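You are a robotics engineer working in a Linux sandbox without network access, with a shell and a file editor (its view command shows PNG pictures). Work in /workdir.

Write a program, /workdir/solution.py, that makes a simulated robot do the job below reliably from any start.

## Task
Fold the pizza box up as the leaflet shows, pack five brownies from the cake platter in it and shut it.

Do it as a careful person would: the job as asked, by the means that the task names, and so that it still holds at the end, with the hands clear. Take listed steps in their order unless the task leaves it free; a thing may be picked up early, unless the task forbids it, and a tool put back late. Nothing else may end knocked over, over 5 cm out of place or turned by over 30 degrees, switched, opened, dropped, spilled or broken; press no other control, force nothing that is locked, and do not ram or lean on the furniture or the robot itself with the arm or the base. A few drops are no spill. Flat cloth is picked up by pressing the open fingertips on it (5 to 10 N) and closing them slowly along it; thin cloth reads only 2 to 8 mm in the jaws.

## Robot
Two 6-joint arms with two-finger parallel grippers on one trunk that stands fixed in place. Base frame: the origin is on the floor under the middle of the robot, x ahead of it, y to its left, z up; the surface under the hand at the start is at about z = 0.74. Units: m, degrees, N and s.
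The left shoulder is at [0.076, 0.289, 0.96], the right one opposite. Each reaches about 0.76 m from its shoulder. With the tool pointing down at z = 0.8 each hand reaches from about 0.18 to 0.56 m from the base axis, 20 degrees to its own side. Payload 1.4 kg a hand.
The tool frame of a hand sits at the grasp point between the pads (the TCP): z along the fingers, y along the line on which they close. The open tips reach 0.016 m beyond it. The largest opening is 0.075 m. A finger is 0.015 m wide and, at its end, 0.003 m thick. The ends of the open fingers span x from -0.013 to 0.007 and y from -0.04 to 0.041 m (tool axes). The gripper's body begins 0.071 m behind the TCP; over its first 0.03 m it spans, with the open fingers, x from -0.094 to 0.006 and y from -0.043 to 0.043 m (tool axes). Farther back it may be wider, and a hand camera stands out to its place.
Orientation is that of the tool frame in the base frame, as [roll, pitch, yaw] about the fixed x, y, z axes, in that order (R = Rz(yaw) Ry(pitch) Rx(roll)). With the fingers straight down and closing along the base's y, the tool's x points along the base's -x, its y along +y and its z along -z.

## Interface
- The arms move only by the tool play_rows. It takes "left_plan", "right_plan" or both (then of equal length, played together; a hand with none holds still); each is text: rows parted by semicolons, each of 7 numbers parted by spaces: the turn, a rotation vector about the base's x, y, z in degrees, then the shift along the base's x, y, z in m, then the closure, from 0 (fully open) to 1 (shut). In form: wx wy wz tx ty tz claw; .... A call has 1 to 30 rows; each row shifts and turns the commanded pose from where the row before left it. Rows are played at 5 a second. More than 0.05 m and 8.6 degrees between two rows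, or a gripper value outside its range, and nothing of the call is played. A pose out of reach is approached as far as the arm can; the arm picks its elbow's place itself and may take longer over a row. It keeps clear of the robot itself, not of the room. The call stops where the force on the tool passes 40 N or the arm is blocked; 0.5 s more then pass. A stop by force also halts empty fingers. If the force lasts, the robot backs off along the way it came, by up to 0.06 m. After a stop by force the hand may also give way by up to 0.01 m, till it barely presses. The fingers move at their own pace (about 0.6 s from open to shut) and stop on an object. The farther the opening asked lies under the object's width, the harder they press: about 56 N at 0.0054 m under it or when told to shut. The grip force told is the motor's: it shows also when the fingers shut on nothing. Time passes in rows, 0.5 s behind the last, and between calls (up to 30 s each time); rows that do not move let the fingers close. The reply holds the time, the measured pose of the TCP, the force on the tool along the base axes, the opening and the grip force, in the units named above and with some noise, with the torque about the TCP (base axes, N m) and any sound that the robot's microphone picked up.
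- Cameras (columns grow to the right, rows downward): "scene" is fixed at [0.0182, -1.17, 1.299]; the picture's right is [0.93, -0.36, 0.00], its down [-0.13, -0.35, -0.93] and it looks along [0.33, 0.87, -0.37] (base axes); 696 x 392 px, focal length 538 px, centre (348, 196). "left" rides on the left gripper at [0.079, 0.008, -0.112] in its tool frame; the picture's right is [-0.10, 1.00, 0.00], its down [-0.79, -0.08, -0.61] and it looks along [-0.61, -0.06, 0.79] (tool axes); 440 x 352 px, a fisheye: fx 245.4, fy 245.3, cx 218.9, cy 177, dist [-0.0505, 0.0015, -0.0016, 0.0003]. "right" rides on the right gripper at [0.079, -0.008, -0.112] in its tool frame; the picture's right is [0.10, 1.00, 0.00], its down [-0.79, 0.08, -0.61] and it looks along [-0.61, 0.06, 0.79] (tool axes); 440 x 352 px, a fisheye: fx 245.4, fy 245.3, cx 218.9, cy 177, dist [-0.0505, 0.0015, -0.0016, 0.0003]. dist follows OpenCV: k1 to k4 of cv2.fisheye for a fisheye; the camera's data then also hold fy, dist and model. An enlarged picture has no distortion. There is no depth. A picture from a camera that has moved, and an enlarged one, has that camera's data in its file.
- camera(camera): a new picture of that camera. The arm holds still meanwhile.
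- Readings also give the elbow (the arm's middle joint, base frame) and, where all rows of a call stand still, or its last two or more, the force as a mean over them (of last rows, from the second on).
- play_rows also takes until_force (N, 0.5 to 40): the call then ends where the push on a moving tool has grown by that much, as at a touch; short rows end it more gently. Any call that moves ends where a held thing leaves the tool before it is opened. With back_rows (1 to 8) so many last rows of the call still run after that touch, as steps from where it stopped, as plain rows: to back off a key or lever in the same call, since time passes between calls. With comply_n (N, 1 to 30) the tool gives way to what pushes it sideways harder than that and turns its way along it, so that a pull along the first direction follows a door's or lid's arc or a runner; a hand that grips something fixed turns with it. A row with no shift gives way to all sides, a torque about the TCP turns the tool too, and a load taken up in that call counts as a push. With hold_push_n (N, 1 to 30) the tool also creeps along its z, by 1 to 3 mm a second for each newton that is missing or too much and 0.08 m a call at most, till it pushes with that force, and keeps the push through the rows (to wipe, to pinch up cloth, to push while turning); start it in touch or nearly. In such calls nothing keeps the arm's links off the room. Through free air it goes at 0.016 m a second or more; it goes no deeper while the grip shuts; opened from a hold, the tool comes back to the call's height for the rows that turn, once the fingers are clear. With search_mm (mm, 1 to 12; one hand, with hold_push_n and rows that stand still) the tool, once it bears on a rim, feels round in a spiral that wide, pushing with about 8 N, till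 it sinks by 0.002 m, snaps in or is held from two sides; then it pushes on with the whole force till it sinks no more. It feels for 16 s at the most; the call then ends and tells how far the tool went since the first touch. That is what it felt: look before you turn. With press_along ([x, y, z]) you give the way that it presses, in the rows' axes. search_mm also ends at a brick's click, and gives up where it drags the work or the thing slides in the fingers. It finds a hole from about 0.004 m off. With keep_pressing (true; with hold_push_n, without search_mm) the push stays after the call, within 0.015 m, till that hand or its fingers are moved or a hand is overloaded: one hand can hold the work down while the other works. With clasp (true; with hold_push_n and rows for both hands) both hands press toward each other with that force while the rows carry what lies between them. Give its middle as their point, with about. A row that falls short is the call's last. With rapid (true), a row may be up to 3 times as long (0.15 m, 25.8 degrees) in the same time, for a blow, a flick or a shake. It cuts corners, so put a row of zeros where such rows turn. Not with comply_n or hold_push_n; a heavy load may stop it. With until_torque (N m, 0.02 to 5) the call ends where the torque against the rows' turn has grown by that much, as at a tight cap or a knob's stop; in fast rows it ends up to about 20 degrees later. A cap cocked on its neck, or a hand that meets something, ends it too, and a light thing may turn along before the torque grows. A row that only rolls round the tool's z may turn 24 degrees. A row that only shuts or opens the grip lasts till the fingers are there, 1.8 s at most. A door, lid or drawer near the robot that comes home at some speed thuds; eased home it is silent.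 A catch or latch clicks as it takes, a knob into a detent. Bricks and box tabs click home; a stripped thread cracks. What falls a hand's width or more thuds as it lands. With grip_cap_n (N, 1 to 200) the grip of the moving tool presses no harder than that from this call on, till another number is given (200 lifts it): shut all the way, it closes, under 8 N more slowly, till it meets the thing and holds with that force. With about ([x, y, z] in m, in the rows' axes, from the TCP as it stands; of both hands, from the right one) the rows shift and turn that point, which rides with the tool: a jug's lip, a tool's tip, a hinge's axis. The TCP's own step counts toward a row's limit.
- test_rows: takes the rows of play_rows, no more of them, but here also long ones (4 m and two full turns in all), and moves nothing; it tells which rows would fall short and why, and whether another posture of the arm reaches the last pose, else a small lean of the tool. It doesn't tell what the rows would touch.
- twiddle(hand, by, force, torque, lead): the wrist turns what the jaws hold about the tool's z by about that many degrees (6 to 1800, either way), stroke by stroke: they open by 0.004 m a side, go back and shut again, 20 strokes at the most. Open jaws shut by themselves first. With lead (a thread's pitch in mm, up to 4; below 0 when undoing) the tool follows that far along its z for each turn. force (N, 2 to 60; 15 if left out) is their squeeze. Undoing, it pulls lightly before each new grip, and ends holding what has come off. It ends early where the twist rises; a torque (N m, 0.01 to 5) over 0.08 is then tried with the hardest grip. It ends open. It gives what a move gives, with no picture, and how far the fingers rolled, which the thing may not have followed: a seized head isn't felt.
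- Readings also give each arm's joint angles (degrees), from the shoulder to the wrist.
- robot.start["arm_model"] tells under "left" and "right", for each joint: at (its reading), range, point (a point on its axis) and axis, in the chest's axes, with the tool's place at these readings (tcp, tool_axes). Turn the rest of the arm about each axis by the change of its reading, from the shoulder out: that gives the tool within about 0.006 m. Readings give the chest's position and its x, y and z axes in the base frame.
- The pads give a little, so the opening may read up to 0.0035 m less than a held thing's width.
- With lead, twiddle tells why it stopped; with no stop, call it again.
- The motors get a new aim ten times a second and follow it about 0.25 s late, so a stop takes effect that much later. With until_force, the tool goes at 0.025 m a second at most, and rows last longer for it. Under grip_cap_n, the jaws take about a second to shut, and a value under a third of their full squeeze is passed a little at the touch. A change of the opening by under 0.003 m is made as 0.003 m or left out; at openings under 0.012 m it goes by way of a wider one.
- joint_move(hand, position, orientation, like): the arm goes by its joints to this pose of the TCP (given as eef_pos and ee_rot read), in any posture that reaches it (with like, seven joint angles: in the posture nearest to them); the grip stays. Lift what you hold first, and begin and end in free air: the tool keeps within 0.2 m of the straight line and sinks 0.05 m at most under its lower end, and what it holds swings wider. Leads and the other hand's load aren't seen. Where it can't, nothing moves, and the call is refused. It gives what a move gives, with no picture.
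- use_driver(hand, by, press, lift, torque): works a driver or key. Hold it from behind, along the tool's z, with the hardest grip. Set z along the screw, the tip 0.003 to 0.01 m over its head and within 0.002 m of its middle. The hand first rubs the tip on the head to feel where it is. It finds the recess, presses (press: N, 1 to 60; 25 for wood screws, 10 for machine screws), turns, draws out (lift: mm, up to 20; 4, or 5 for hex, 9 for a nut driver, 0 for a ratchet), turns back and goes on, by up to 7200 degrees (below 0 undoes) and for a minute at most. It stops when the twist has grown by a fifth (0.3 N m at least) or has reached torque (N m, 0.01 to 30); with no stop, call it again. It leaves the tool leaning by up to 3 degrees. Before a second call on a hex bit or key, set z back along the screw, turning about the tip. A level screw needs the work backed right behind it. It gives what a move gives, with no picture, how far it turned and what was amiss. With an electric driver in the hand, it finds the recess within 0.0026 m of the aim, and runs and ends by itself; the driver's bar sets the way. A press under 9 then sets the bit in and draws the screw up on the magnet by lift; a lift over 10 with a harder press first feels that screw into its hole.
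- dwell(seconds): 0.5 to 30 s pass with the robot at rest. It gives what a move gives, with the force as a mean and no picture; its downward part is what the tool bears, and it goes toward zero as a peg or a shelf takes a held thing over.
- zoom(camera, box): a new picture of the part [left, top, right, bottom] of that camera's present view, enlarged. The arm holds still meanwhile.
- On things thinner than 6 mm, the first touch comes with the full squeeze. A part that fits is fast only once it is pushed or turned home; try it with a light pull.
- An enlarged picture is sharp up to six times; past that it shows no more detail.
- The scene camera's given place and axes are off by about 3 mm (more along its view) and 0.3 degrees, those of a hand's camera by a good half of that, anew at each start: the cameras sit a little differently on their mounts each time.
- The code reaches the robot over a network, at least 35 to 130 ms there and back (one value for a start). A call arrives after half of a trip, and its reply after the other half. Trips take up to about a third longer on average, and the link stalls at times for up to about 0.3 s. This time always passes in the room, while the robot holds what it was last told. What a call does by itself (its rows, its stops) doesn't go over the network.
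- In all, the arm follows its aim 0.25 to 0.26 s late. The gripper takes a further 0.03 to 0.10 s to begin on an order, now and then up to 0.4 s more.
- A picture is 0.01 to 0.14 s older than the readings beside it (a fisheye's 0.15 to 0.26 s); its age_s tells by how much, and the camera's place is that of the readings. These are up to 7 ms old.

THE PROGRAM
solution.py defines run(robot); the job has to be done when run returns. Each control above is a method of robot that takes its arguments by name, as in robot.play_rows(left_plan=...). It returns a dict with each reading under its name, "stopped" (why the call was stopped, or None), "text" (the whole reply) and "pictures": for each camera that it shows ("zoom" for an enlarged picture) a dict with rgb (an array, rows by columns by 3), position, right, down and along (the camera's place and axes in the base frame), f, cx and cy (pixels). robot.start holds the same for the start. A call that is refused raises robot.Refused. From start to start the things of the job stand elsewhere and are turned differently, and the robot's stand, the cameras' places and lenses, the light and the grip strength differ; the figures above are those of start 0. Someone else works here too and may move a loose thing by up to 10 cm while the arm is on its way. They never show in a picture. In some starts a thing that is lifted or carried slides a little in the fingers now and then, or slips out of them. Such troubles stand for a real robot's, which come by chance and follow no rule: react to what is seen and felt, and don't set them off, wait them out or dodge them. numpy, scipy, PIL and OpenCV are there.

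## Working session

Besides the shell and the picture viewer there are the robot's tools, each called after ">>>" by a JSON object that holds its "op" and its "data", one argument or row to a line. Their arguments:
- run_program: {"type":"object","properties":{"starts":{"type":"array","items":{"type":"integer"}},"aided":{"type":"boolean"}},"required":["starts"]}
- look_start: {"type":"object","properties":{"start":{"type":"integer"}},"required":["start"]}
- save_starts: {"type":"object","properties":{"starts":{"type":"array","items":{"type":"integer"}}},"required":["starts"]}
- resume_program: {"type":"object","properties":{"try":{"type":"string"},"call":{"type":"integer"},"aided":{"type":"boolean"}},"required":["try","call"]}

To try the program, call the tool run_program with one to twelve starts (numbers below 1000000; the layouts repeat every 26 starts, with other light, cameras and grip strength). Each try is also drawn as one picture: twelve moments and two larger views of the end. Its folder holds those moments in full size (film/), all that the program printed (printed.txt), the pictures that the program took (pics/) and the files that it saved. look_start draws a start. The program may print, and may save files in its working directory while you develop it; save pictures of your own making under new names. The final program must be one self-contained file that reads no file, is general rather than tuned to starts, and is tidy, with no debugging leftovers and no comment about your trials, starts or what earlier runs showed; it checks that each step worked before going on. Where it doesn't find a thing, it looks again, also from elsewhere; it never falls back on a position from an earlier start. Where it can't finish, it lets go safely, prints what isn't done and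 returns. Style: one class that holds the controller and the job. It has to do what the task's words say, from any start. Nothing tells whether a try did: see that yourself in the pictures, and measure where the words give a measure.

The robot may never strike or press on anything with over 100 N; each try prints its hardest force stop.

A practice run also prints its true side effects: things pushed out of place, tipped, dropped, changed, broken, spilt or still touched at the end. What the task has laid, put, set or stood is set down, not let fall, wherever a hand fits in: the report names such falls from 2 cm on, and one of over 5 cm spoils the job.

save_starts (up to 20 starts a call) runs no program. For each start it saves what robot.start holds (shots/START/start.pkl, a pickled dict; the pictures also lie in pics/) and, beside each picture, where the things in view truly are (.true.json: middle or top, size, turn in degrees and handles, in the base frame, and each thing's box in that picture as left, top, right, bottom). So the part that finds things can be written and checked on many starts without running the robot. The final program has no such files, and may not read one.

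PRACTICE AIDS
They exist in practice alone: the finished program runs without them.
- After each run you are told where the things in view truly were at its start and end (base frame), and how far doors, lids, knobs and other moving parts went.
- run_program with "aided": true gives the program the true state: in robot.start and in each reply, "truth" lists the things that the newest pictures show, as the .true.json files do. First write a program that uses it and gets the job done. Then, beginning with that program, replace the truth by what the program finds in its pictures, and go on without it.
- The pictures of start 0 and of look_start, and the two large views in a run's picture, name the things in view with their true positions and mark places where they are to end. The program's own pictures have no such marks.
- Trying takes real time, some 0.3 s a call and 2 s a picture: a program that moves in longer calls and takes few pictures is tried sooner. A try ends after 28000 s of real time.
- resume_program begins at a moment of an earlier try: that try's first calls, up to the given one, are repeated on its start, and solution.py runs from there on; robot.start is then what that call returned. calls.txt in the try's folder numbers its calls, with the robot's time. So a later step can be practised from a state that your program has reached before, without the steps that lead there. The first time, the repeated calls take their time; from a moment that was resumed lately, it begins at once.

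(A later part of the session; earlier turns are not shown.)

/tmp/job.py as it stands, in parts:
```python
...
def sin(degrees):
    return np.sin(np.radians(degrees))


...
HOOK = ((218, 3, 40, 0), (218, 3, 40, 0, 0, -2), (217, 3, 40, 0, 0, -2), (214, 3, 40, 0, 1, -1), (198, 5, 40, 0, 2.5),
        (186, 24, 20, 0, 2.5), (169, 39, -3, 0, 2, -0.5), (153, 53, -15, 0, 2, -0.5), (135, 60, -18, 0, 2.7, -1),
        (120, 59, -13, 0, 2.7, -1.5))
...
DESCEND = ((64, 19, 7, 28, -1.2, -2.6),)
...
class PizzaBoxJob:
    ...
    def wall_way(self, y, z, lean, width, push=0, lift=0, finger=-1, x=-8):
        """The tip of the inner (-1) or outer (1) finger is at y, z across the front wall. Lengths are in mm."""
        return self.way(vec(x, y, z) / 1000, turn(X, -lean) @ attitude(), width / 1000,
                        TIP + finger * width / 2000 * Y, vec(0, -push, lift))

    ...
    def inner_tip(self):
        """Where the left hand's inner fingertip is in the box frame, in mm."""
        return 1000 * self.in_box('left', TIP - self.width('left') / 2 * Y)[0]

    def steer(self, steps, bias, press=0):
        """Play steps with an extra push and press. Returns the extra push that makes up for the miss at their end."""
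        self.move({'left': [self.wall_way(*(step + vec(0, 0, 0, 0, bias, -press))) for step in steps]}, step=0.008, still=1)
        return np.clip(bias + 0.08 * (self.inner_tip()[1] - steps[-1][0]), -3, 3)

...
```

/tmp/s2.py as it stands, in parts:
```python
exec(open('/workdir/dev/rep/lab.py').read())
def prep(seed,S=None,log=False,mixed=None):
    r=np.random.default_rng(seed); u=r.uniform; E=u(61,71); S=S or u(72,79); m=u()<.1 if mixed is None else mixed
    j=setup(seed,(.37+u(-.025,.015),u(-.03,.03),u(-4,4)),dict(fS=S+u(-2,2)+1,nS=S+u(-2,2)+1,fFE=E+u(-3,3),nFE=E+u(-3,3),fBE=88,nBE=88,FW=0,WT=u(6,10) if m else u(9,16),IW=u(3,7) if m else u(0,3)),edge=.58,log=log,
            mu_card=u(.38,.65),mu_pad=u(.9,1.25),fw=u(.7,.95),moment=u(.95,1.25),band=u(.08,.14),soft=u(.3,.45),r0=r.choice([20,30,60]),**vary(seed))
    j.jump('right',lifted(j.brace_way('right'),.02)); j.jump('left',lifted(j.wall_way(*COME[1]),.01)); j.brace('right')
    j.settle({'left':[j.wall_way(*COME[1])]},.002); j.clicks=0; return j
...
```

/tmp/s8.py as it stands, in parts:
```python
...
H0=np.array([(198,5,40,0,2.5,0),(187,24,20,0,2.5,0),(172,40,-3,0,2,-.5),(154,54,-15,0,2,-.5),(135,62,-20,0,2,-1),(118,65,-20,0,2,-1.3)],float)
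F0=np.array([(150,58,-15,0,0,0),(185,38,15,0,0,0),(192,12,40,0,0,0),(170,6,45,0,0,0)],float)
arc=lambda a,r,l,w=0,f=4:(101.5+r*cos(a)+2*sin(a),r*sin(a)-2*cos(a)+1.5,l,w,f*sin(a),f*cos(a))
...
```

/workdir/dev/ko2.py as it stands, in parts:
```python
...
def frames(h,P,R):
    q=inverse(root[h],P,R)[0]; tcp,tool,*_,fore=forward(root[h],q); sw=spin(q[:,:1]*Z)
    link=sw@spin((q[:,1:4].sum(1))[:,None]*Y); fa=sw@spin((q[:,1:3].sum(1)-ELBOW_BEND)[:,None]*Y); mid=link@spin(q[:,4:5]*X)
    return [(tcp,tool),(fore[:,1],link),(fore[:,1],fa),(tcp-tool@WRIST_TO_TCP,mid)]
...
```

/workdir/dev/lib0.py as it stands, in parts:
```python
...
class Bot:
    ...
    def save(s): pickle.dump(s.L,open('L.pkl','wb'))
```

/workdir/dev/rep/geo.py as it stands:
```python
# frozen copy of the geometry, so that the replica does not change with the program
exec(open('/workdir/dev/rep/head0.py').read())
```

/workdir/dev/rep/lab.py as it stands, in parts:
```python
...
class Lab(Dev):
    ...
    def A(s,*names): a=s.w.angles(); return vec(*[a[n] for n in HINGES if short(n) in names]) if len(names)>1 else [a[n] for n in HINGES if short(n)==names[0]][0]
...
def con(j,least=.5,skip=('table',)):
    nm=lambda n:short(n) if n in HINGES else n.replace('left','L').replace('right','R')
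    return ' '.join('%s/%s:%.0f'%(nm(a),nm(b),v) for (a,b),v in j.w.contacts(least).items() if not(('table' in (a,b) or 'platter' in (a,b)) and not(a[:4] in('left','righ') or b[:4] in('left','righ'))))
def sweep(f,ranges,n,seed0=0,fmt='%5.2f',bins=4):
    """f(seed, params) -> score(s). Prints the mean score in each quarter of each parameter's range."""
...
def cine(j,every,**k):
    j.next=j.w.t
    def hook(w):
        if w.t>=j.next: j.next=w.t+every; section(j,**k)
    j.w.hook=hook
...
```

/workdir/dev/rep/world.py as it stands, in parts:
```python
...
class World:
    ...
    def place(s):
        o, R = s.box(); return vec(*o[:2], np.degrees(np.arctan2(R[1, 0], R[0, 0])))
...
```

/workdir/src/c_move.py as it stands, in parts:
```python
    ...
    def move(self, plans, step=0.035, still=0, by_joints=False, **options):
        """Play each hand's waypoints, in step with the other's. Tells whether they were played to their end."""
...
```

```bash
cd /workdir; cat > /tmp/s9.py <<'EOF'
exec(open('/tmp/s8.py').read().rsplit("if __na"+"me__",1)[0])
def mv(j,steps,step=.012,**o): j.move({'left':[j.wall_way(*(tuple(s)+(0,0))[:6]) for s in steps]},step=step,**o)
def ready(seed):
    j=prep(seed); mv(j,HOOK[:4]+tuple(H0)); mv(j,F0,step=.025); return j
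def second(j,k,say=False):
    T={}
    def note(t): T[t]=np.r_[j.A('FW','WT','IW'),j.A('fFE'),j.A('nFE'),j.A('fS'),j.A('nS'),j.inner_tip()[1:]]; say and print(t,T[t].round(),con(j))
    a=k['a']; mv(j,[(145.5,5,45,0,0,0),arc(20,40,45,0,1),arc(40,40,45),arc((40+a)/2,40,45),arc(a,42,45,0,4.5)],still=1); note('up')
    mv(j,[(152,40,45,0),(160,k['z0'],k['L0'],40)],step=.02); note('back')
    b=j.steer([(k['y0'],k['z0']+4,k['L0'],55,1.5,-.5)],0); note('over')
    b=j.steer([(k['y1'],57,k['L1'],50,k['p1'],-k['f1'])],b); note('p1')
    b=j.steer([(k['y1']-k['dy'],50,k['L1']/2,55,k['p2'],-k['f2'])],b); note('p2')
    b=j.steer([(k['y3'],38,4,36,k['p3'],-k['f3'])],b); note('p3')
    j.steer(DESCEND,b); note('desc'); return T
def f(seed,k):
    j=ready(seed)
    if j.A('WT')<30: return 'no'
    T=second(j,k); a=T['desc']; g=a[0]>75 and a[1]>75 and a[2]>45
    return T['p1'][0]/100,T['p1'][3:5].max()/100,T['p2'][3:5].max()/100,T['p2'][:3].sum()/100,g
if __name__=='__main__':
    sweep(f,dict(a=(65,92),z0=(55,72),L0=(10,45),y0=(95,125),y1=(80,110),L1=(5,35),p1=(-2,2),f1=(3,9),dy=(0,20),p2=(-2,3),f2=(7,14),y3=(55,80),p3=(0,4),f3=(6,12)),300,1000,fmt='%4.2f')
EOF
timeout 570 python3 /tmp/s9.py
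```

```text
n 287 of 300 mean 0.65 0.97 1.16 1.70 0.03 363s
a        (65,92)            0.61 0.65 0.66 0.67 | 0.96 0.98 0.97 0.98 | 1.15 1.17 1.16 1.15 | 1.69 1.70 1.72 1.69 | 0.00 0.01 0.09 0.04
z0       (55,72)            0.71 0.67 0.64 0.59 | 1.00 0.98 0.96 0.95 | 1.18 1.18 1.16 1.13 | 1.69 1.69 1.72 1.69 | 0.03 0.05 0.07 0.00
L0       (10,45)            0.65 0.61 0.67 0.65 | 0.98 0.95 0.97 0.99 | 1.18 1.16 1.15 1.15 | 1.72 1.67 1.72 1.69 | 0.07 0.03 0.03 0.01
y0       (95,125)           0.65 0.66 0.65 0.63 | 0.96 0.97 0.98 0.98 | 1.14 1.17 1.16 1.17 | 1.70 1.71 1.69 1.70 | 0.03 0.04 0.05 0.02
y1       (80,110)           0.81 0.72 0.61 0.48 | 1.12 1.03 0.93 0.83 | 1.27 1.20 1.14 1.05 | 1.75 1.73 1.69 1.63 | 0.04 0.01 0.06 0.03
L1       (5,35)             0.62 0.67 0.65 0.65 | 0.95 1.00 0.97 0.97 | 1.13 1.16 1.19 1.17 | 1.66 1.71 1.71 1.71 | 0.03 0.04 0.03 0.05
p1       (-2,2)             0.53 0.61 0.69 0.74 | 0.89 0.93 1.02 1.04 | 1.14 1.15 1.18 1.17 | 1.70 1.70 1.69 1.70 | 0.04 0.03 0.02 0.05
f1       (3,9)              0.69 0.66 0.66 0.59 | 0.97 0.98 0.98 0.96 | 1.19 1.16 1.18 1.13 | 1.71 1.68 1.70 1.70 | 0.03 0.02 0.06 0.03
dy       (0,20)             0.65 0.65 0.63 0.67 | 0.97 0.96 0.96 0.99 | 1.10 1.15 1.18 1.22 | 1.67 1.71 1.70 1.72 | 0.02 0.05 0.03 0.05
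p2       (-2,3)             0.65 0.64 0.65 0.65 | 0.98 0.96 0.97 0.98 | 1.10 1.13 1.19 1.23 | 1.66 1.70 1.71 1.73 | 0.04 0.07 0.00 0.03
f2       (7,14)             0.63 0.68 0.68 0.59 | 0.96 0.99 1.00 0.94 | 1.15 1.18 1.18 1.12 | 1.71 1.70 1.70 1.69 | 0.07 0.03 0.03 0.00
y3       (55,80)            0.65 0.64 0.66 0.64 | 0.97 0.97 0.98 0.98 | 1.17 1.16 1.15 1.16 | 1.70 1.72 1.71 1.67 | 0.01 0.06 0.05 0.02
p3       (0,4)              0.65 0.63 0.65 0.65 | 0.97 0.97 0.97 0.98 | 1.15 1.17 1.17 1.16 | 1.69 1.72 1.71 1.68 | 0.00 0.02 0.03 0.09
f3       (6,12)             0.64 0.65 0.62 0.67 | 0.96 0.99 0.95 0.98 | 1.15 1.17 1.15 1.17 | 1.70 1.67 1.70 1.72 | 0.04 0.04 0.02 0.04
```

```bash
cd /workdir; cat > /tmp/q.py <<'EOF'
exec(open('/tmp/s9.py').read().rsplit("if __na"+"me__",1)[0])
k=dict(a=80,z0=62,L0=30,y0=110,y1=96,L1=20,p1=0,f1=7,dy=5,p2=-1,f2=11,y3=68,p3=3,f3=9)
Fr=[]
for seed in (102,113):
    j=ready(seed); cine(j,.45,y1=170,y0=40,z1=105,k=1.5); second(j,k,True); Fr+=j.frames[10:26]
j.frames=Fr; j.save(8)
EOF
python3 /tmp/q.py
```

```text
up [ 86.  45.   1.  98.  98.  67.  66. 108.  51.] floor/Rf-1:25 Lf-1/WT:3
back [ 45.  45.   1.  70.  67.  70.  68. 160.  63.] floor/Rf-1:25
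over [ 63.  64.   5.  78.  80.  69.  67. 110.  68.] floor/Rf-1:25 IW/Lf-1:2
p1 [72. 73.  8. 97. 98. 72. 71. 96. 65.] floor/Rf-1:25 fFE/IW:3 IW/nFE:4 IW/Lf-1:10
p2 [ 81.  77.   8. 116. 117.  77.  76.  85.  62.] floor/Rf-1:25 fFE/IW:4 IW/nFE:5 IW/Lf-1:14
p3 [ 91.  84.   7. 136. 141.  91.  91.  72.  55.] floor/Rf-1:24 fS/FW:2 fFE/FW:1 FW/nS:2 nS/WT:1 fFE/IW:4 IW/nS:1 IW/nFE:7 IW/Lf-1:18
desc [ 91.  84.   7. 136. 140.  91.  91.  71.  55.] floor/Rf-1:23 fFE/FW:1 fS/WT:1 nS/WT:2 fS/IW:1 fFE/IW:5 IW/nS:2 IW/nFE:10 IW/Lf-1:24
up [ 81.  38.   2.  89.  89.  65.  66. 109.  42.] floor/Rf-1:23 FW/Lf-1:4
back [ 41.  38.   2.  63.  67.  66.  67. 160.  65.] floor/Rf-1:23
over [ 61.  61.   8.  78.  78.  65.  66. 108.  72.] floor/Rf-1:23 IW/Lf-1:3
p1 [65. 77. 12. 96. 96. 72. 72. 96. 64.] floor/Rf-1:23 fFE/IW:2 IW/nFE:2 IW/Lf-1:9
p2 [ 60.  92.  17. 103. 106.  86.  85.  96.  55.] floor/Rf-1:23 fFE/IW:3 IW/nFE:3 IW/Lf-1:13
p3 [ 59.  92.  20.  99. 103.  88.  88.  95.  54.] floor/Rf-1:22 fFE/IW:9 IW/nFE:8 IW/Lf-1:20
desc [ 60.  92.  19.  99. 104.  89.  88.  93.  55.] floor/Rf-1:22 fFE/IW:12 IW/nFE:11 IW/Lf-1:24
```

View /tmp/a.png

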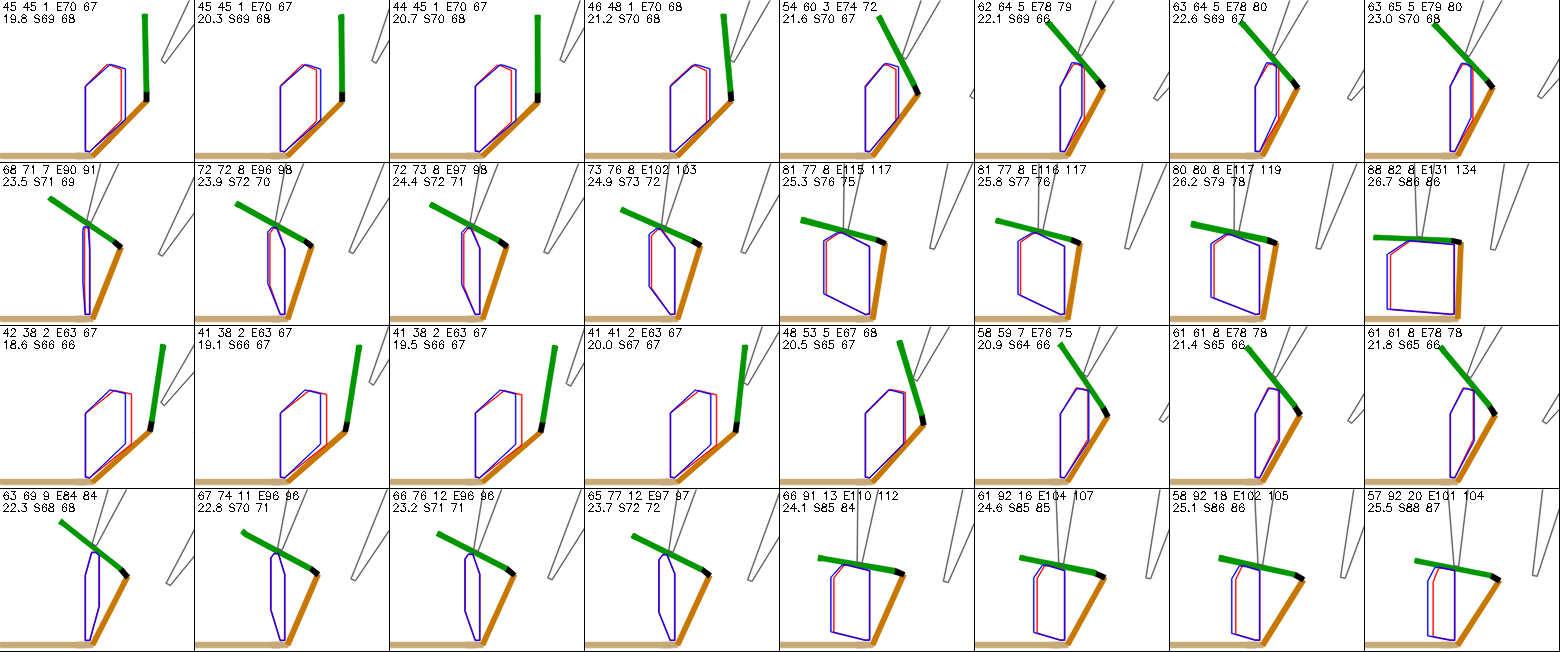

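```bash
cd /workdir; sed -i 's/def prep(seed,S=None,log=False,mixed=None):/def prep(seed,S=None,log=False,mixed=None,ear=None):/; s/E=u(61,71); S=S or/E=u(61,71); E=ear or E; S=S or/' /tmp/s2.py
cat > /tmp/s10.py <<'EOF'
exec(open('/tmp/s9.py').read().rsplit("if __na"+"me__",1)[0])
def ready(seed,**o):
    j=prep(seed,**o); mv(j,HOOK[:4]+tuple(H0)); mv(j,F0,step=.025); return j
def second(j,k,say=False):
    T={}
    def note(t): T[t]=np.r_[j.A('FW','WT','IW'),j.A('fFE'),j.A('nFE'),j.A('fS'),j.A('nS'),j.inner_tip()[1:]]; say and print(t,T[t].round(),con(j))
    a=k['a']; mv(j,[(145.5,5,45,0,0,0),arc(20,40,45,0,1),arc(40,40,45),arc((40+a)/2,40,45),arc(a,40,45,0,4)],still=1); note('up')
    mv(j,[(152,40,45,0),(160,k['z0'],45,40)],step=.02); note('back')
    b=j.steer([(135,k['z0']+4,45,55,1,0),(108,k['z0']+12,45,55,2,0),(k['y0'],k['z0']+12,45,55,k['p0'],-.2)],0); note('over')
    y=k['y1']; n=0
    for n in range(4):
        b=j.steer([(y,55,k['L'],55,k['p1'],-k['f1'])],b); note('in%d'%n)
        if j.inner_tip()[2]<42: break
        b=j.steer([(y+k['dy'],55,k['L'],55,k['p2'],-k['f2'])],b); note('out%d'%n)
        b=j.steer([(y+k['dy'],55,k['L'],55,k['p2'],-k['f3'])],b); note('light%d'%n)
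    return T,n
def f(seed,k):
    j=ready(seed,ear=k['E'])
    if j.A('WT')<30: return 'no'
    T,n=second(j,k); a=T['in%d'%n]; g=a[0]>70 and a[1]>70 and a[2]>28
    return T['over'][5:7].mean()/100,T['in0'][3:5].max()/100,g and n<1,g and n<2,g
if __name__=='__main__':
    sweep(f,dict(E=(50,88),a=(60,92),z0=(60,72),y0=(72,95),p0=(2,4),y1=(52,75),L=(5,30),p1=(-1,3),f1=(7,16),dy=(0,22),p2=(-2,1),f2=(7,14),f3=(3,9)),280,1000,fmt='%4.2f')
EOF
timeout 575 python3 /tmp/s10.py
```

```text
n 270 of 280 mean 0.71 1.17 0.00 0.01 0.14 511s
E        (50,88)            0.68 0.69 0.72 0.74 | 1.16 1.20 1.16 1.17 | 0.02 0.00 0.00 0.00 | 0.04 0.00 0.00 0.02 | 0.10 0.17 0.14 0.15
a        (60,92)            0.71 0.72 0.71 0.71 | 1.18 1.18 1.18 1.16 | 0.00 0.01 0.00 0.00 | 0.02 0.01 0.00 0.03 | 0.08 0.16 0.10 0.22
z0       (60,72)            0.71 0.71 0.71 0.71 | 1.19 1.17 1.16 1.18 | 0.00 0.02 0.00 0.00 | 0.02 0.03 0.01 0.00 | 0.14 0.16 0.16 0.11
y0       (72,95)            0.72 0.71 0.70 0.71 | 1.15 1.18 1.21 1.15 | 0.01 0.00 0.00 0.00 | 0.04 0.01 0.00 0.00 | 0.19 0.13 0.08 0.17
p0       (2,4)              0.71 0.71 0.71 0.71 | 1.19 1.19 1.15 1.16 | 0.00 0.01 0.00 0.00 | 0.01 0.03 0.00 0.02 | 0.09 0.25 0.11 0.11
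y1       (52,75)            0.71 0.71 0.71 0.71 | 1.22 1.19 1.16 1.13 | 0.00 0.00 0.02 0.00 | 0.00 0.04 0.02 0.00 | 0.10 0.19 0.19 0.08
L        (5,30)             0.72 0.71 0.71 0.71 | 1.15 1.20 1.17 1.18 | 0.00 0.01 0.00 0.00 | 0.00 0.01 0.01 0.03 | 0.09 0.08 0.21 0.17
p1       (-1,3)             0.71 0.71 0.72 0.71 | 1.14 1.17 1.18 1.20 | 0.00 0.00 0.00 0.01 | 0.00 0.02 0.02 0.03 | 0.11 0.15 0.11 0.19
f1       (7,16)             0.71 0.71 0.71 0.71 | 1.17 1.18 1.17 1.18 | 0.00 0.00 0.00 0.01 | 0.00 0.02 0.02 0.03 | 0.04 0.08 0.17 0.26
dy       (0,22)             0.71 0.71 0.71 0.71 | 1.17 1.15 1.20 1.17 | 0.00 0.00 0.01 0.00 | 0.00 0.02 0.04 0.00 | 0.06 0.19 0.19 0.12
p2       (-2,1)             0.71 0.72 0.71 0.71 | 1.19 1.14 1.17 1.19 | 0.00 0.02 0.00 0.00 | 0.00 0.03 0.00 0.03 | 0.06 0.24 0.08 0.20
f2       (7,14)             0.71 0.71 0.71 0.71 | 1.20 1.18 1.16 1.16 | 0.00 0.00 0.00 0.01 | 0.01 0.00 0.03 0.01 | 0.12 0.16 0.12 0.16
f3       (3,9)              0.71 0.71 0.71 0.71 | 1.20 1.17 1.14 1.18 | 0.00 0.00 0.02 0.00 | 0.01 0.00 0.05 0.00 | 0.17 0.15 0.19 0.06
```

```bash
cd /workdir; cat > /tmp/q.py <<'EOF'
exec(open('/tmp/s10.py').read().rsplit("if __na"+"me__",1)[0])
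k=dict(a=85,z0=64,y0=80,p0=3,y1=62,L=20,p1=1,f1=14,dy=14,p2=-1,f2=11,f3=7)
Fr=[]
for seed in (102,113):
    j=ready(seed); cine(j,.8,y1=150,y0=30,z1=95,k=1.6); second(j,k,True); Fr+=j.frames[7:23]
j.frames=Fr; j.save(8)
EOF
python3 /tmp/q.py; sed -n 108,135p dev/rep/world.py | cut -c1-260; grep -n "^P0\|^DEF\|soft=" dev/rep/world.py | cut -c1-500
```

```text
up [ 89.  44.   1. 103. 103.  68.  66. 104.  51.] floor/Rf-1:25 Lf-1/WT:4 IW/nFE:1
back [ 47.  44.   1.  70.  68.  70.  68. 160.  61.] floor/Rf-1:25
over [82. 55.  3. 97. 99. 70. 68. 80. 77.] floor/Rf-1:24 fFE/IW:1 IW/nFE:1 IW/Lf-1:1
in0 [ 94.  64.  10. 124. 127.  79.  78.  61.  64.] floor/Rf-1:23 fS/FW:16 fFE/FW:11 FW/nS:8 FW/nFE:5 fFE/IW:17 IW/nFE:15 IW/Lf-1:21
out0 [ 89.  73.  10. 122. 125.  82.  81.  65.  62.] floor/Rf-1:23 fFE/IW:5 IW/nFE:6 IW/Lf-1:11
light0 [ 83.  78.  10. 116. 119.  82.  81.  71.  62.] floor/Rf-1:23 fFE/IW:4 IW/nFE:4 IW/Lf-1:9
in1 [ 91.  79.  10. 127. 132.  87.  87.  63.  56.] floor/Rf-1:23 fFE/FW:2 fFE/IW:8 IW/nFE:5 IW/Lf-1:12
out1 [ 83.  85.  11. 119. 124.  88.  88.  70.  57.] floor/Rf-1:23 fFE/IW:4 IW/nFE:5 IW/Lf-1:12
light1 [ 74.  91.  12. 108. 114.  89.  88.  78.  57.] floor/Rf-1:23 fFE/IW:3 IW/nFE:3 IW/Lf-1:9
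in2 [ 80.  90.  12. 115. 121.  91.  91.  73.  54.] floor/Rf-1:23 fFE/IW:6 IW/nS:4 IW/nFE:7 IW/Lf-1:14
out2 [ 79.  90.  13.  89. 120.  90.  91.  73.  55.] floor/Rf-1:23 fFE/IW:4 IW/nS:2 IW/nFE:8 IW/Lf-1:11
light2 [ 79.  90.  12.  89. 119.  90.  91.  74.  55.] floor/Rf-1:23 fFE/IW:3 IW/nFE:4 IW/Lf-1:7
in3 [ 79.  90.  13.  89. 119.  90.  91.  74.  54.] floor/Rf-1:23 fFE/IW:4 IW/nS:6 IW/nFE:10 IW/Lf-1:15
out3 [ 79.  90.  13.  89. 119.  90.  91.  74.  55.] floor/Rf-1:23 fFE/IW:3 IW/nS:3 IW/nFE:5 IW/Lf-1:12
light3 [ 79.  90.  13.  89. 119.  90.  91.  75.  55.] floor/Rf-1:23 fFE/IW:2 IW/nFE:4 IW/Lf-1:7
up [ 85.  37.   2.  95.  94.  64.  66. 107.  42.] floor/Rf-1:23 FW/Lf-1:4 fFE/IW:1
back [ 43.  37.   2.  64.  67.  66.  67. 161.  63.] floor/Rf-1:23
over [ 85.  49.   5. 101. 100.  67.  67.  80.  76.] floor/Rf-1:22 fFE/IW:1 IW/nFE:1 IW/Lf-1:2
in0 [ 95.  62.  11. 128. 127.  77.  77.  62.  63.] floor/Rf-1:22 fS/FW:8 fFE/FW:5 FW/nS:9 FW/nFE:6 fFE/IW:10 IW/nFE:10 IW/Lf-1:17
out0 [ 86.  76.  12. 125. 125.  82.  82.  69.  59.] floor/Rf-1:22 fFE/IW:4 IW/nFE:4 IW/Lf-1:10
light0 [ 84.  77.  13. 122. 122.  82.  82.  72.  60.] floor/Rf-1:22 fFE/IW:3 IW/nFE:3 IW/Lf-1:9
in1 [ 91.  78.  12. 133. 134.  88.  88.  64.  56.] floor/Rf-1:22 fFE/FW:1 FW/nFE:1 fFE/IW:5 IW/nFE:5 IW/Lf-1:14
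out1 [ 83.  85.  13. 124. 124.  89.  89.  72.  56.] floor/Rf-1:22 fFE/IW:3 IW/nFE:3 IW/Lf-1:11
light1 [ 80.  87.  13. 119. 120.  89.  89.  75.  57.] floor/Rf-1:22 fFE/IW:2 IW/nFE:2 IW/Lf-1:9
in2 [ 83.  87.  13. 124. 125.  91.  91.  72.  54.] floor/Rf-1:22 fS/IW:2 fFE/IW:4 IW/nS:2 IW/nFE:5 IW/Lf-1:14
out2 [ 80.  89.  13. 120. 120.  91.  91.  75.  55.] floor/Rf-1:22 fS/IW:1 fFE/IW:3 IW/nS:1 IW/nFE:4 IW/Lf-1:12
light2 [ 79.  90.  13. 118. 119.  91.  91.  75.  55.] floor/Rf-1:22 fFE/IW:2 IW/nFE:2 IW/Lf-1:9
in3 [ 80.  90.  12. 119. 119.  91.  91.  73.  54.] floor/Rf-1:22 fS/IW:3 fFE/IW:6 IW/nS:4 IW/nFE:6 IW/Lf-1:16
out3 [ 80.  90.  12. 118. 119.  91.  91.  74.  55.] floor/Rf-1:22 fS/IW:1 fFE/IW:3 IW/nS:2 IW/nFE:4 IW/Lf-1:12
light3 [ 79.  90.  13. 118. 118.  91.  91.  75.  55.] floor/Rf-1:22 fFE/IW:2 IW/nFE:3 IW/Lf-1:8
    def place(s):
        o, R = s.box(); return vec(*o[:2], np.degrees(np.arctan2(R[1, 0], R[0, 0])))
    def tool(s, h): b = s.d.body(h); return b.xpos.copy(), b.xmat.reshape(3, 3).copy()
    def truth(s):
        p = s.place(); T = [dict(name='pizza box', centre=[*p[:2], .741], yaw=p[2] + 180, tilt=round(np.degrees(np.arccos(min(s.box()[1][2, 2], 1)))))]
        return T + [dict(name=TRUE[h], now=a) for h, a in s.angles().items()] + [dict(name='brownie', centre=s.d.body('b%d' % i).xpos.copy(), yaw=0) for i in range(5)]
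    def wrench(s, h):
        mujoco.mj_rnePostConstraint(s.m, s.d); W = sum(s.d.body(n).cfrc_ext for n in (h, h + 'f1', h + 'f-1'))
        return np.r_[W[3:], W[:3] + np.cross(s.d.subtree_com[s.m.body(h + '0').id] - s.d.body(h).xpos, W[3:])]
    def contacts(s, least=0.5):
        out = {}; F = np.zeros(6)
        for i, c in enumerate(s.d.contact):
            mujoco.mj_contactForce(s.m, s.d, i, F); k = tuple(sorted(s.m.geom(g).name or s.m.body(s.m.geom_bodyid[g]).name for g in c.geom)); out[k] = out.get(k, 0) + F[0]
        return {k: v for k, v in out.items() if v > least}
    # ---- dynamics
    def hinges(s):
        th, k = s.d.qpos[s.hq], s.P['keep']; e0 = np.radians(15); e = e0 + np.abs(s.rest) * (1 - k) / k
        over = th - s.rest; ex = np.sign(over) * np.maximum(np.abs(over) - e, 0)
        s.rest += ex * np.where(ex * s.rest >= 0, k, 1); e = e0 + np.abs(s.rest) * (1 - k) / k; s.peak = np.maximum(s.peak, th)
        M = s.M * (0.85 + s.P["hard"] * ((np.abs(s.rest) + e) / 1.57 - .6)) * (1 - s.P['soft'] * (1 - np.exp(-np.degrees(np.abs(s.rest)) / s.P['r0'])))
        s.m.jnt_stiffness[s.hj] = M / e; s.m.qpos_spring[s.hq] = s.rest; s.m.dof_frictionloss[s.hv] = s.P['band'] * M
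    def advance(s, T):
        m, d = s.m, s.d; n = round(0.02 / s.P['dt'])
        for _ in range(round(T / 0.02)):
            while s.queue and s.queue[0][0] <= s.t + 1e-6:
                _, h, q, w = s.queue.pop(0)
                if q is not None: d.ctrl[s.act[h]] = q
                if w is not None and abs(w - s.wgoal[h]) > .0015: s.wgoal[h] = w if abs(w - s.wgoal[h]) > .003 or w in (0, OPEN) else s.wgoal[h] + .003 * np.sign(w - s.wgoal[h])
6:P0 = dict(density=0.75, moment=1.1, keep=0.58, band=0.11, damp=0.012, mu_table=0.55, mu_pad=1.1, mu_card=0.45, dt=0.002, imp=0.998, tc=0.006,
7:          impratio=10, arm_fric=1.15, err=1.0, arm=4e-5, ear=1.0, noslip=0, cham=0.0, hard=0.02, soft=0.38, r0=30, fw=0.82, slot=(0.0905, 0.0968))
```

View /tmp/a.png

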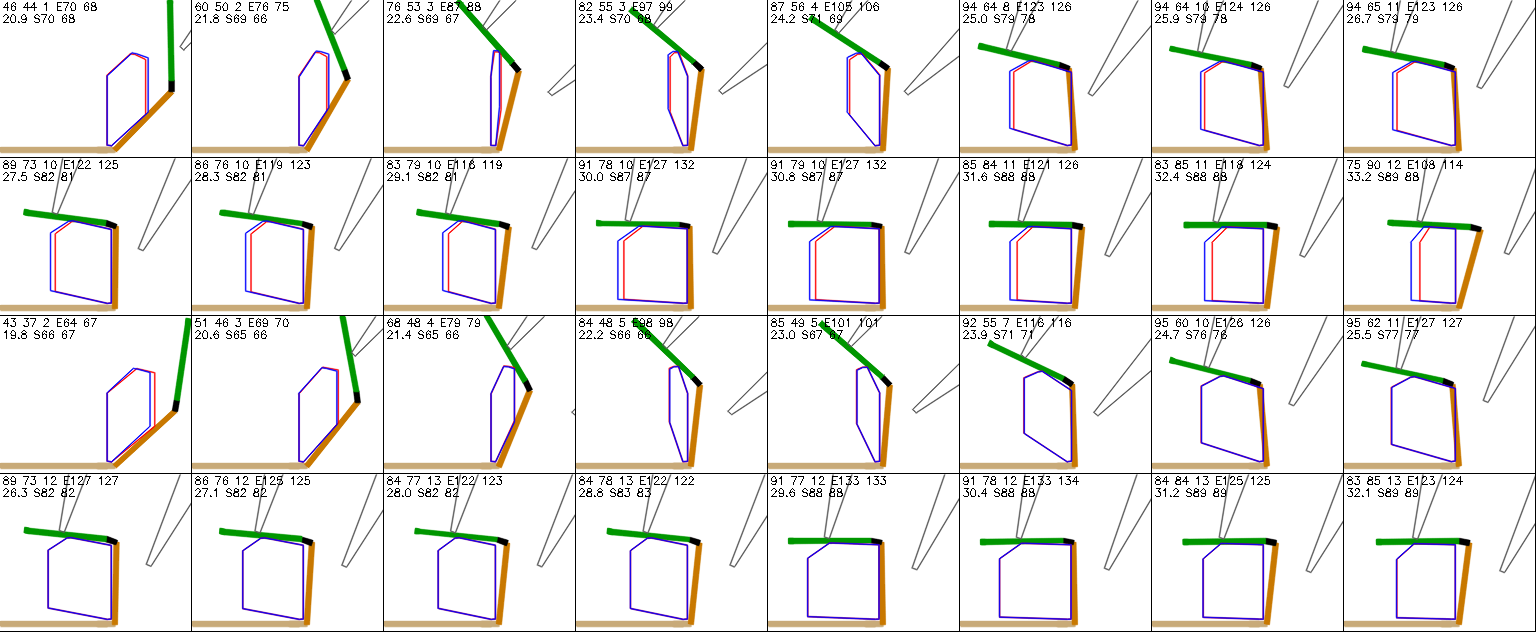

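```bash
cd /workdir; cat > /tmp/s11.py <<'EOF'
exec(open('/tmp/s10.py').read().rsplit("if __na"+"me__",1)[0])
def ready2(seed,a=85,**o):
    j=ready(seed,**o); mv(j,[(145.5,5,45,0,0,0),arc(20,40,45,0,1),arc(40,40,45),arc((40+a)/2,40,45),arc(a,40,45,0,4)],still=1)
    mv(j,[(152,40,45,0),(160,64,45,40)],step=.02); j.b=j.steer([(135,68,45,55,1,0),(108,76,45,55,2,0),(82,76,45,55,2.5,-.2)],0); return j
def third(j,k,say=False):
    T={}; p0=j.w.place()
    def note(t): T[t]=np.r_[j.A('FW','WT','IW'),j.A('fFE'),j.A('nFE'),j.A('fS'),j.A('nS'),j.inner_tip()[1:],1e3*np.hypot(*(j.w.place()-p0)[:2])]; say and print(t,T[t].round(),con(j))
    out=lambda steps,**o:j.move({'left':[j.wall_way(*s,finger=1) for s in steps]},step=.012,**o)
    mv(j,[(k['y1'],54,k['L'],55,k['p1'],-k['f1'])],step=.008,still=1); note('press')
    L=k['L']; w=k['w']; z=54-w*sin(L)
    out([(105,z,L,w,0,-k['f1']),(103,z,L,w,k['P'],-k['f2'])],still=1); note('lock')
    out([(103,z,L+k['dL'],w,k['P'],-k['f3'])],still=1); note('lift')
    out([(103,z,L,w,k['P'],-4),(103,z-k['dz'],k['L4'],k['w4'],k['P']*k['s4'],-k['f4'])],still=1); note('fold')
    return T
def f(i,k):
    j=J[i%len(J)]; T=third(j,k); a=T['fold']
    return T['press'][5:7].min()/100,T['lock'][5:7].min()/100,T['lift'][5:7].min()/100,T['lift'][3:5].max()<102,a[0]>80 and a[1]>65 and a[:3].sum()>195,a[-1]/10
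if __name__=='__main__':
    k=dict(y1=74,L=20,p1=-1.5,f1=15,w=40,P=14,f2=10,dL=20,f3=2,dz=5,L4=-5,w4=36,s4=.6,f4=8)
    Fr=[]
    for seed in (102,113):
        j=ready2(seed); cine(j,.6,y1=150,y0=30,z1=95,k=1.6); third(j,k,True); Fr+=(j.frames+j.frames[-1:]*16)[:16]
    j.frames=Fr; j.save(8)
EOF
python3 /tmp/s11.py
```

```text
press [ 88.  78.  10. 123. 127.  85.  84.  67.  59.   0.] floor/Rf-1:23 fFE/IW:7 IW/nFE:8 IW/Lf-1:15
lock [ 91.  83.   9.  90. 129.  91.  90.  64.  55.   0.] floor/Rf-1:25 fFE/FW:11 FW/Lf1:12 IW/nFE:2 IW/Lf-1:5
lift [ 91.  65.   5.  90. 102.  91.  84.  71.  66.   0.] floor/Rf-1:25 fFE/FW:8 FW/Lf1:14 IW/nFE:1 IW/Lf-1:2
fold [ 91.  79.  37.  90. 100.  91.  91.  63.  42.   1.] floor/Rf-1:25 fFE/FW:6 FW/nFE:5 FW/Lf1:6 nS/WT:11 IW/nS:8 IW/nFE:23 IW/Lf-1:9
press [ 87.  82.  12. 128. 128.  89.  89.  71.  55.   0.] floor/Rf-1:22 fFE/IW:5 IW/nFE:3 IW/Lf-1:13
lock [ 91.  80.  11. 126. 118.  90.  90.  61.  55.   0.] floor/Rf-1:24 fFE/FW:2 FW/nFE:9 FW/Lf1:13 fFE/IW:3 IW/nFE:2 IW/Lf-1:6
lift [91. 63.  6. 90. 90. 91. 90. 69. 67.  0.] floor/Rf-1:24 fFE/FW:4 FW/nFE:4 FW/Lf1:12 IW/Lf-1:2
fold [91. 90. 29. 90. 90. 90. 90. 56. 38.  5.] floor/Rf-1:24 fFE/FW:5 FW/nFE:5 FW/Lf1:8 fFE/WT:8 nFE/WT:9 IW/Lf-1:5
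```

View /tmp/a.png

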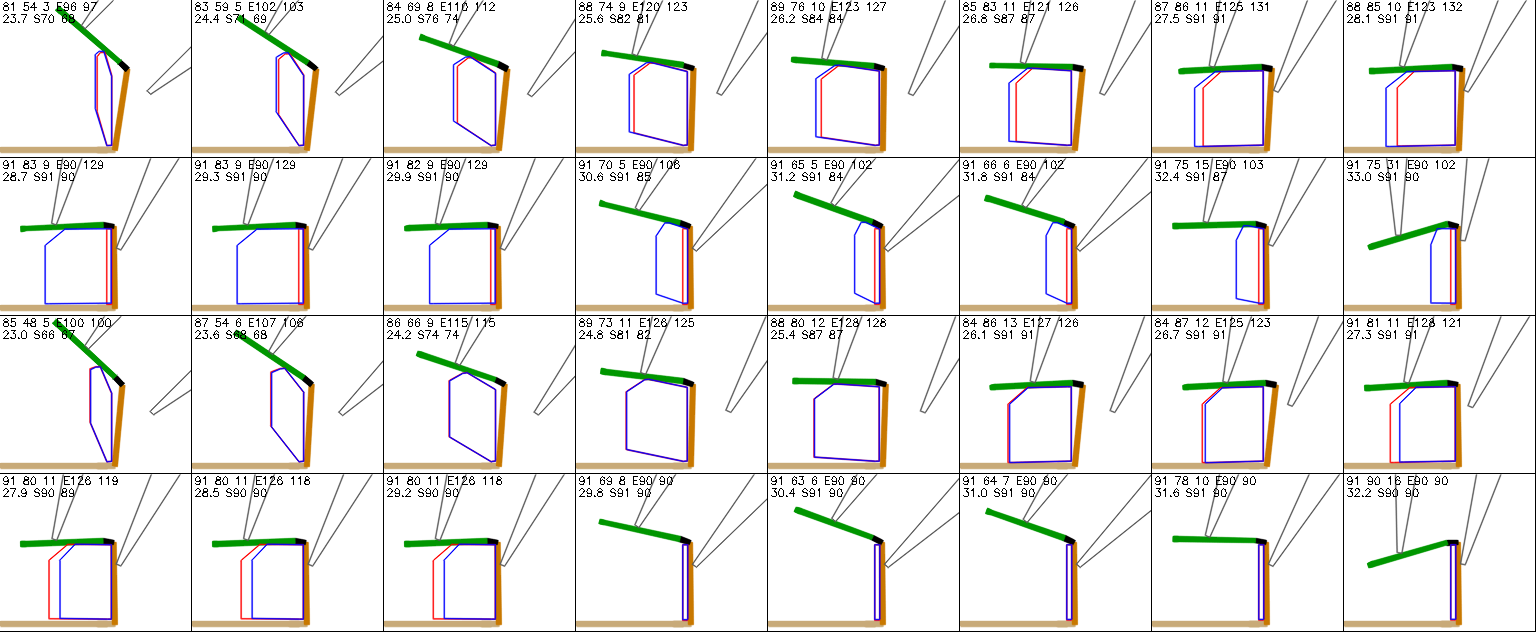

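```bash
cd /workdir; cat > /tmp/s12.py <<'EOF'
exec(open('/tmp/s11.py').read().rsplit("if __na"+"me__",1)[0])
def third(j,k,say=False):
    T={}; p0=j.w.place()
    def note(t): T[t]=np.r_[j.A('FW','WT','IW'),j.A('fFE'),j.A('nFE'),j.A('fS'),j.A('nS'),j.inner_tip()[1:],1e3*np.hypot(*(j.w.place()-p0)[:2])]; say and print(t,T[t].round(),con(j))
    out=lambda steps,**o:j.move({'left':[j.wall_way(*s,finger=1) for s in steps]},step=.012,**o)
    mv(j,[(k['y1'],54,k['L'],55,k['p1'],-k['f1'])],step=.008,still=1); note('press')
    L=k['L']; w=k['w']; z=54-w*sin(L)
    for n in range(2):
        out([(107,z,L,w,0,-k['f1'])]*(n==0)+[(103,z,L,w,k['P'],-k['f2'])],still=1); note('lock%d'%n)
        out([(103,z,L+k['dL'],w,k['P'],-k['f3'])],still=1); note('lift%d'%n)
        out([(103,z,L,w,k['P'],-4),(103,z-k['dz'],k['L4'],k['w4'],k['P']*k['s4'],-k['f4'])],still=1); note('fold%d'%n)
        a=T['fold%d'%n]
        if a[0]>80 and a[1]>65 and a[:3].sum()>195 and a[3:5].max()<95: T['fold1']=a; break
    return T
def f(seed,k):
    j=J[seed%len(J)]; T=third(j,k); ok=lambda a:a[0]>80 and a[1]>65 and a[:3].sum()>195 and a[3:5].max()<95
    return T['press'][5:7].min()/100,T['lift0'][3:5].max()<95,ok(T['fold0']),ok(T['fold1']),T['fold1'][-1]/10
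if __name__=='__main__':
    J=[j for j in (ready2(s) for s in range(200,232)) if j.A('FW')>70]; print(len(J))
    pmap=fresh
    sweep(f,dict(y1=(68,84),L=(12,32),p1=(-3,0),f1=(11,19),w=(34,48),P=(6,22),f2=(5,15),dL=(8,32),f3=(-1,5),dz=(0,12),L4=(-12,8),w4=(30,42),s4=(.3,1),f4=(4,12)),400,0,fmt='%4.2f')
EOF
timeout 575 python3 /tmp/s12.py
```

```text
30
n 400 of 400 mean 0.88 0.69 0.63 0.73 0.60 265s
y1       (68,84)            0.87 0.89 0.88 0.88 | 0.59 0.80 0.66 0.71 | 0.54 0.71 0.61 0.65 | 0.65 0.78 0.74 0.74 | 0.52 0.64 0.64 0.61
L        (12,32)            0.88 0.88 0.88 0.88 | 0.73 0.67 0.73 0.64 | 0.58 0.57 0.73 0.64 | 0.67 0.72 0.82 0.71 | 0.43 0.62 0.62 0.73
p1       (-3,0)             0.88 0.88 0.88 0.87 | 0.73 0.75 0.60 0.68 | 0.59 0.69 0.61 0.62 | 0.71 0.76 0.70 0.74 | 0.59 0.57 0.59 0.65
f1       (11,19)            0.87 0.87 0.88 0.89 | 0.68 0.69 0.62 0.78 | 0.66 0.57 0.55 0.73 | 0.71 0.70 0.70 0.81 | 0.46 0.70 0.67 0.58
w        (34,48)            0.87 0.88 0.88 0.88 | 0.75 0.74 0.60 0.67 | 0.56 0.68 0.61 0.68 | 0.63 0.78 0.75 0.76 | 0.61 0.45 0.67 0.67
P        (6,22)             0.88 0.87 0.88 0.88 | 0.62 0.69 0.78 0.67 | 0.74 0.69 0.66 0.44 | 0.87 0.81 0.74 0.51 | 0.06 0.23 0.61 1.42
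f2       (5,15)             0.88 0.88 0.88 0.88 | 0.72 0.72 0.70 0.61 | 0.68 0.62 0.61 0.60 | 0.76 0.68 0.71 0.76 | 0.64 0.56 0.63 0.57
dL       (8,32)             0.88 0.88 0.88 0.88 | 0.67 0.71 0.68 0.70 | 0.61 0.64 0.65 0.61 | 0.73 0.70 0.78 0.71 | 0.59 0.54 0.54 0.74
f3       (-1,5)             0.88 0.87 0.88 0.88 | 0.67 0.69 0.68 0.73 | 0.62 0.62 0.60 0.68 | 0.71 0.72 0.66 0.82 | 0.74 0.64 0.59 0.44
dz       (0,12)             0.88 0.87 0.88 0.88 | 0.68 0.66 0.76 0.67 | 0.63 0.58 0.69 0.62 | 0.72 0.67 0.79 0.73 | 0.58 0.69 0.60 0.52
L4       (-12,8)            0.88 0.88 0.88 0.88 | 0.69 0.70 0.69 0.68 | 0.65 0.64 0.65 0.56 | 0.74 0.77 0.74 0.66 | 0.70 0.54 0.58 0.56
w4       (30,42)            0.88 0.88 0.88 0.88 | 0.71 0.70 0.65 0.71 | 0.70 0.61 0.60 0.59 | 0.78 0.70 0.69 0.75 | 0.56 0.76 0.54 0.51
s4       (0.3,1)            0.87 0.88 0.88 0.88 | 0.59 0.71 0.70 0.75 | 0.59 0.58 0.61 0.72 | 0.75 0.70 0.68 0.77 | 0.70 0.61 0.59 0.51
f4       (4,12)             0.87 0.88 0.88 0.88 | 0.68 0.66 0.71 0.70 | 0.60 0.64 0.61 0.66 | 0.68 0.76 0.70 0.77 | 0.74 0.49 0.57 0.58
```

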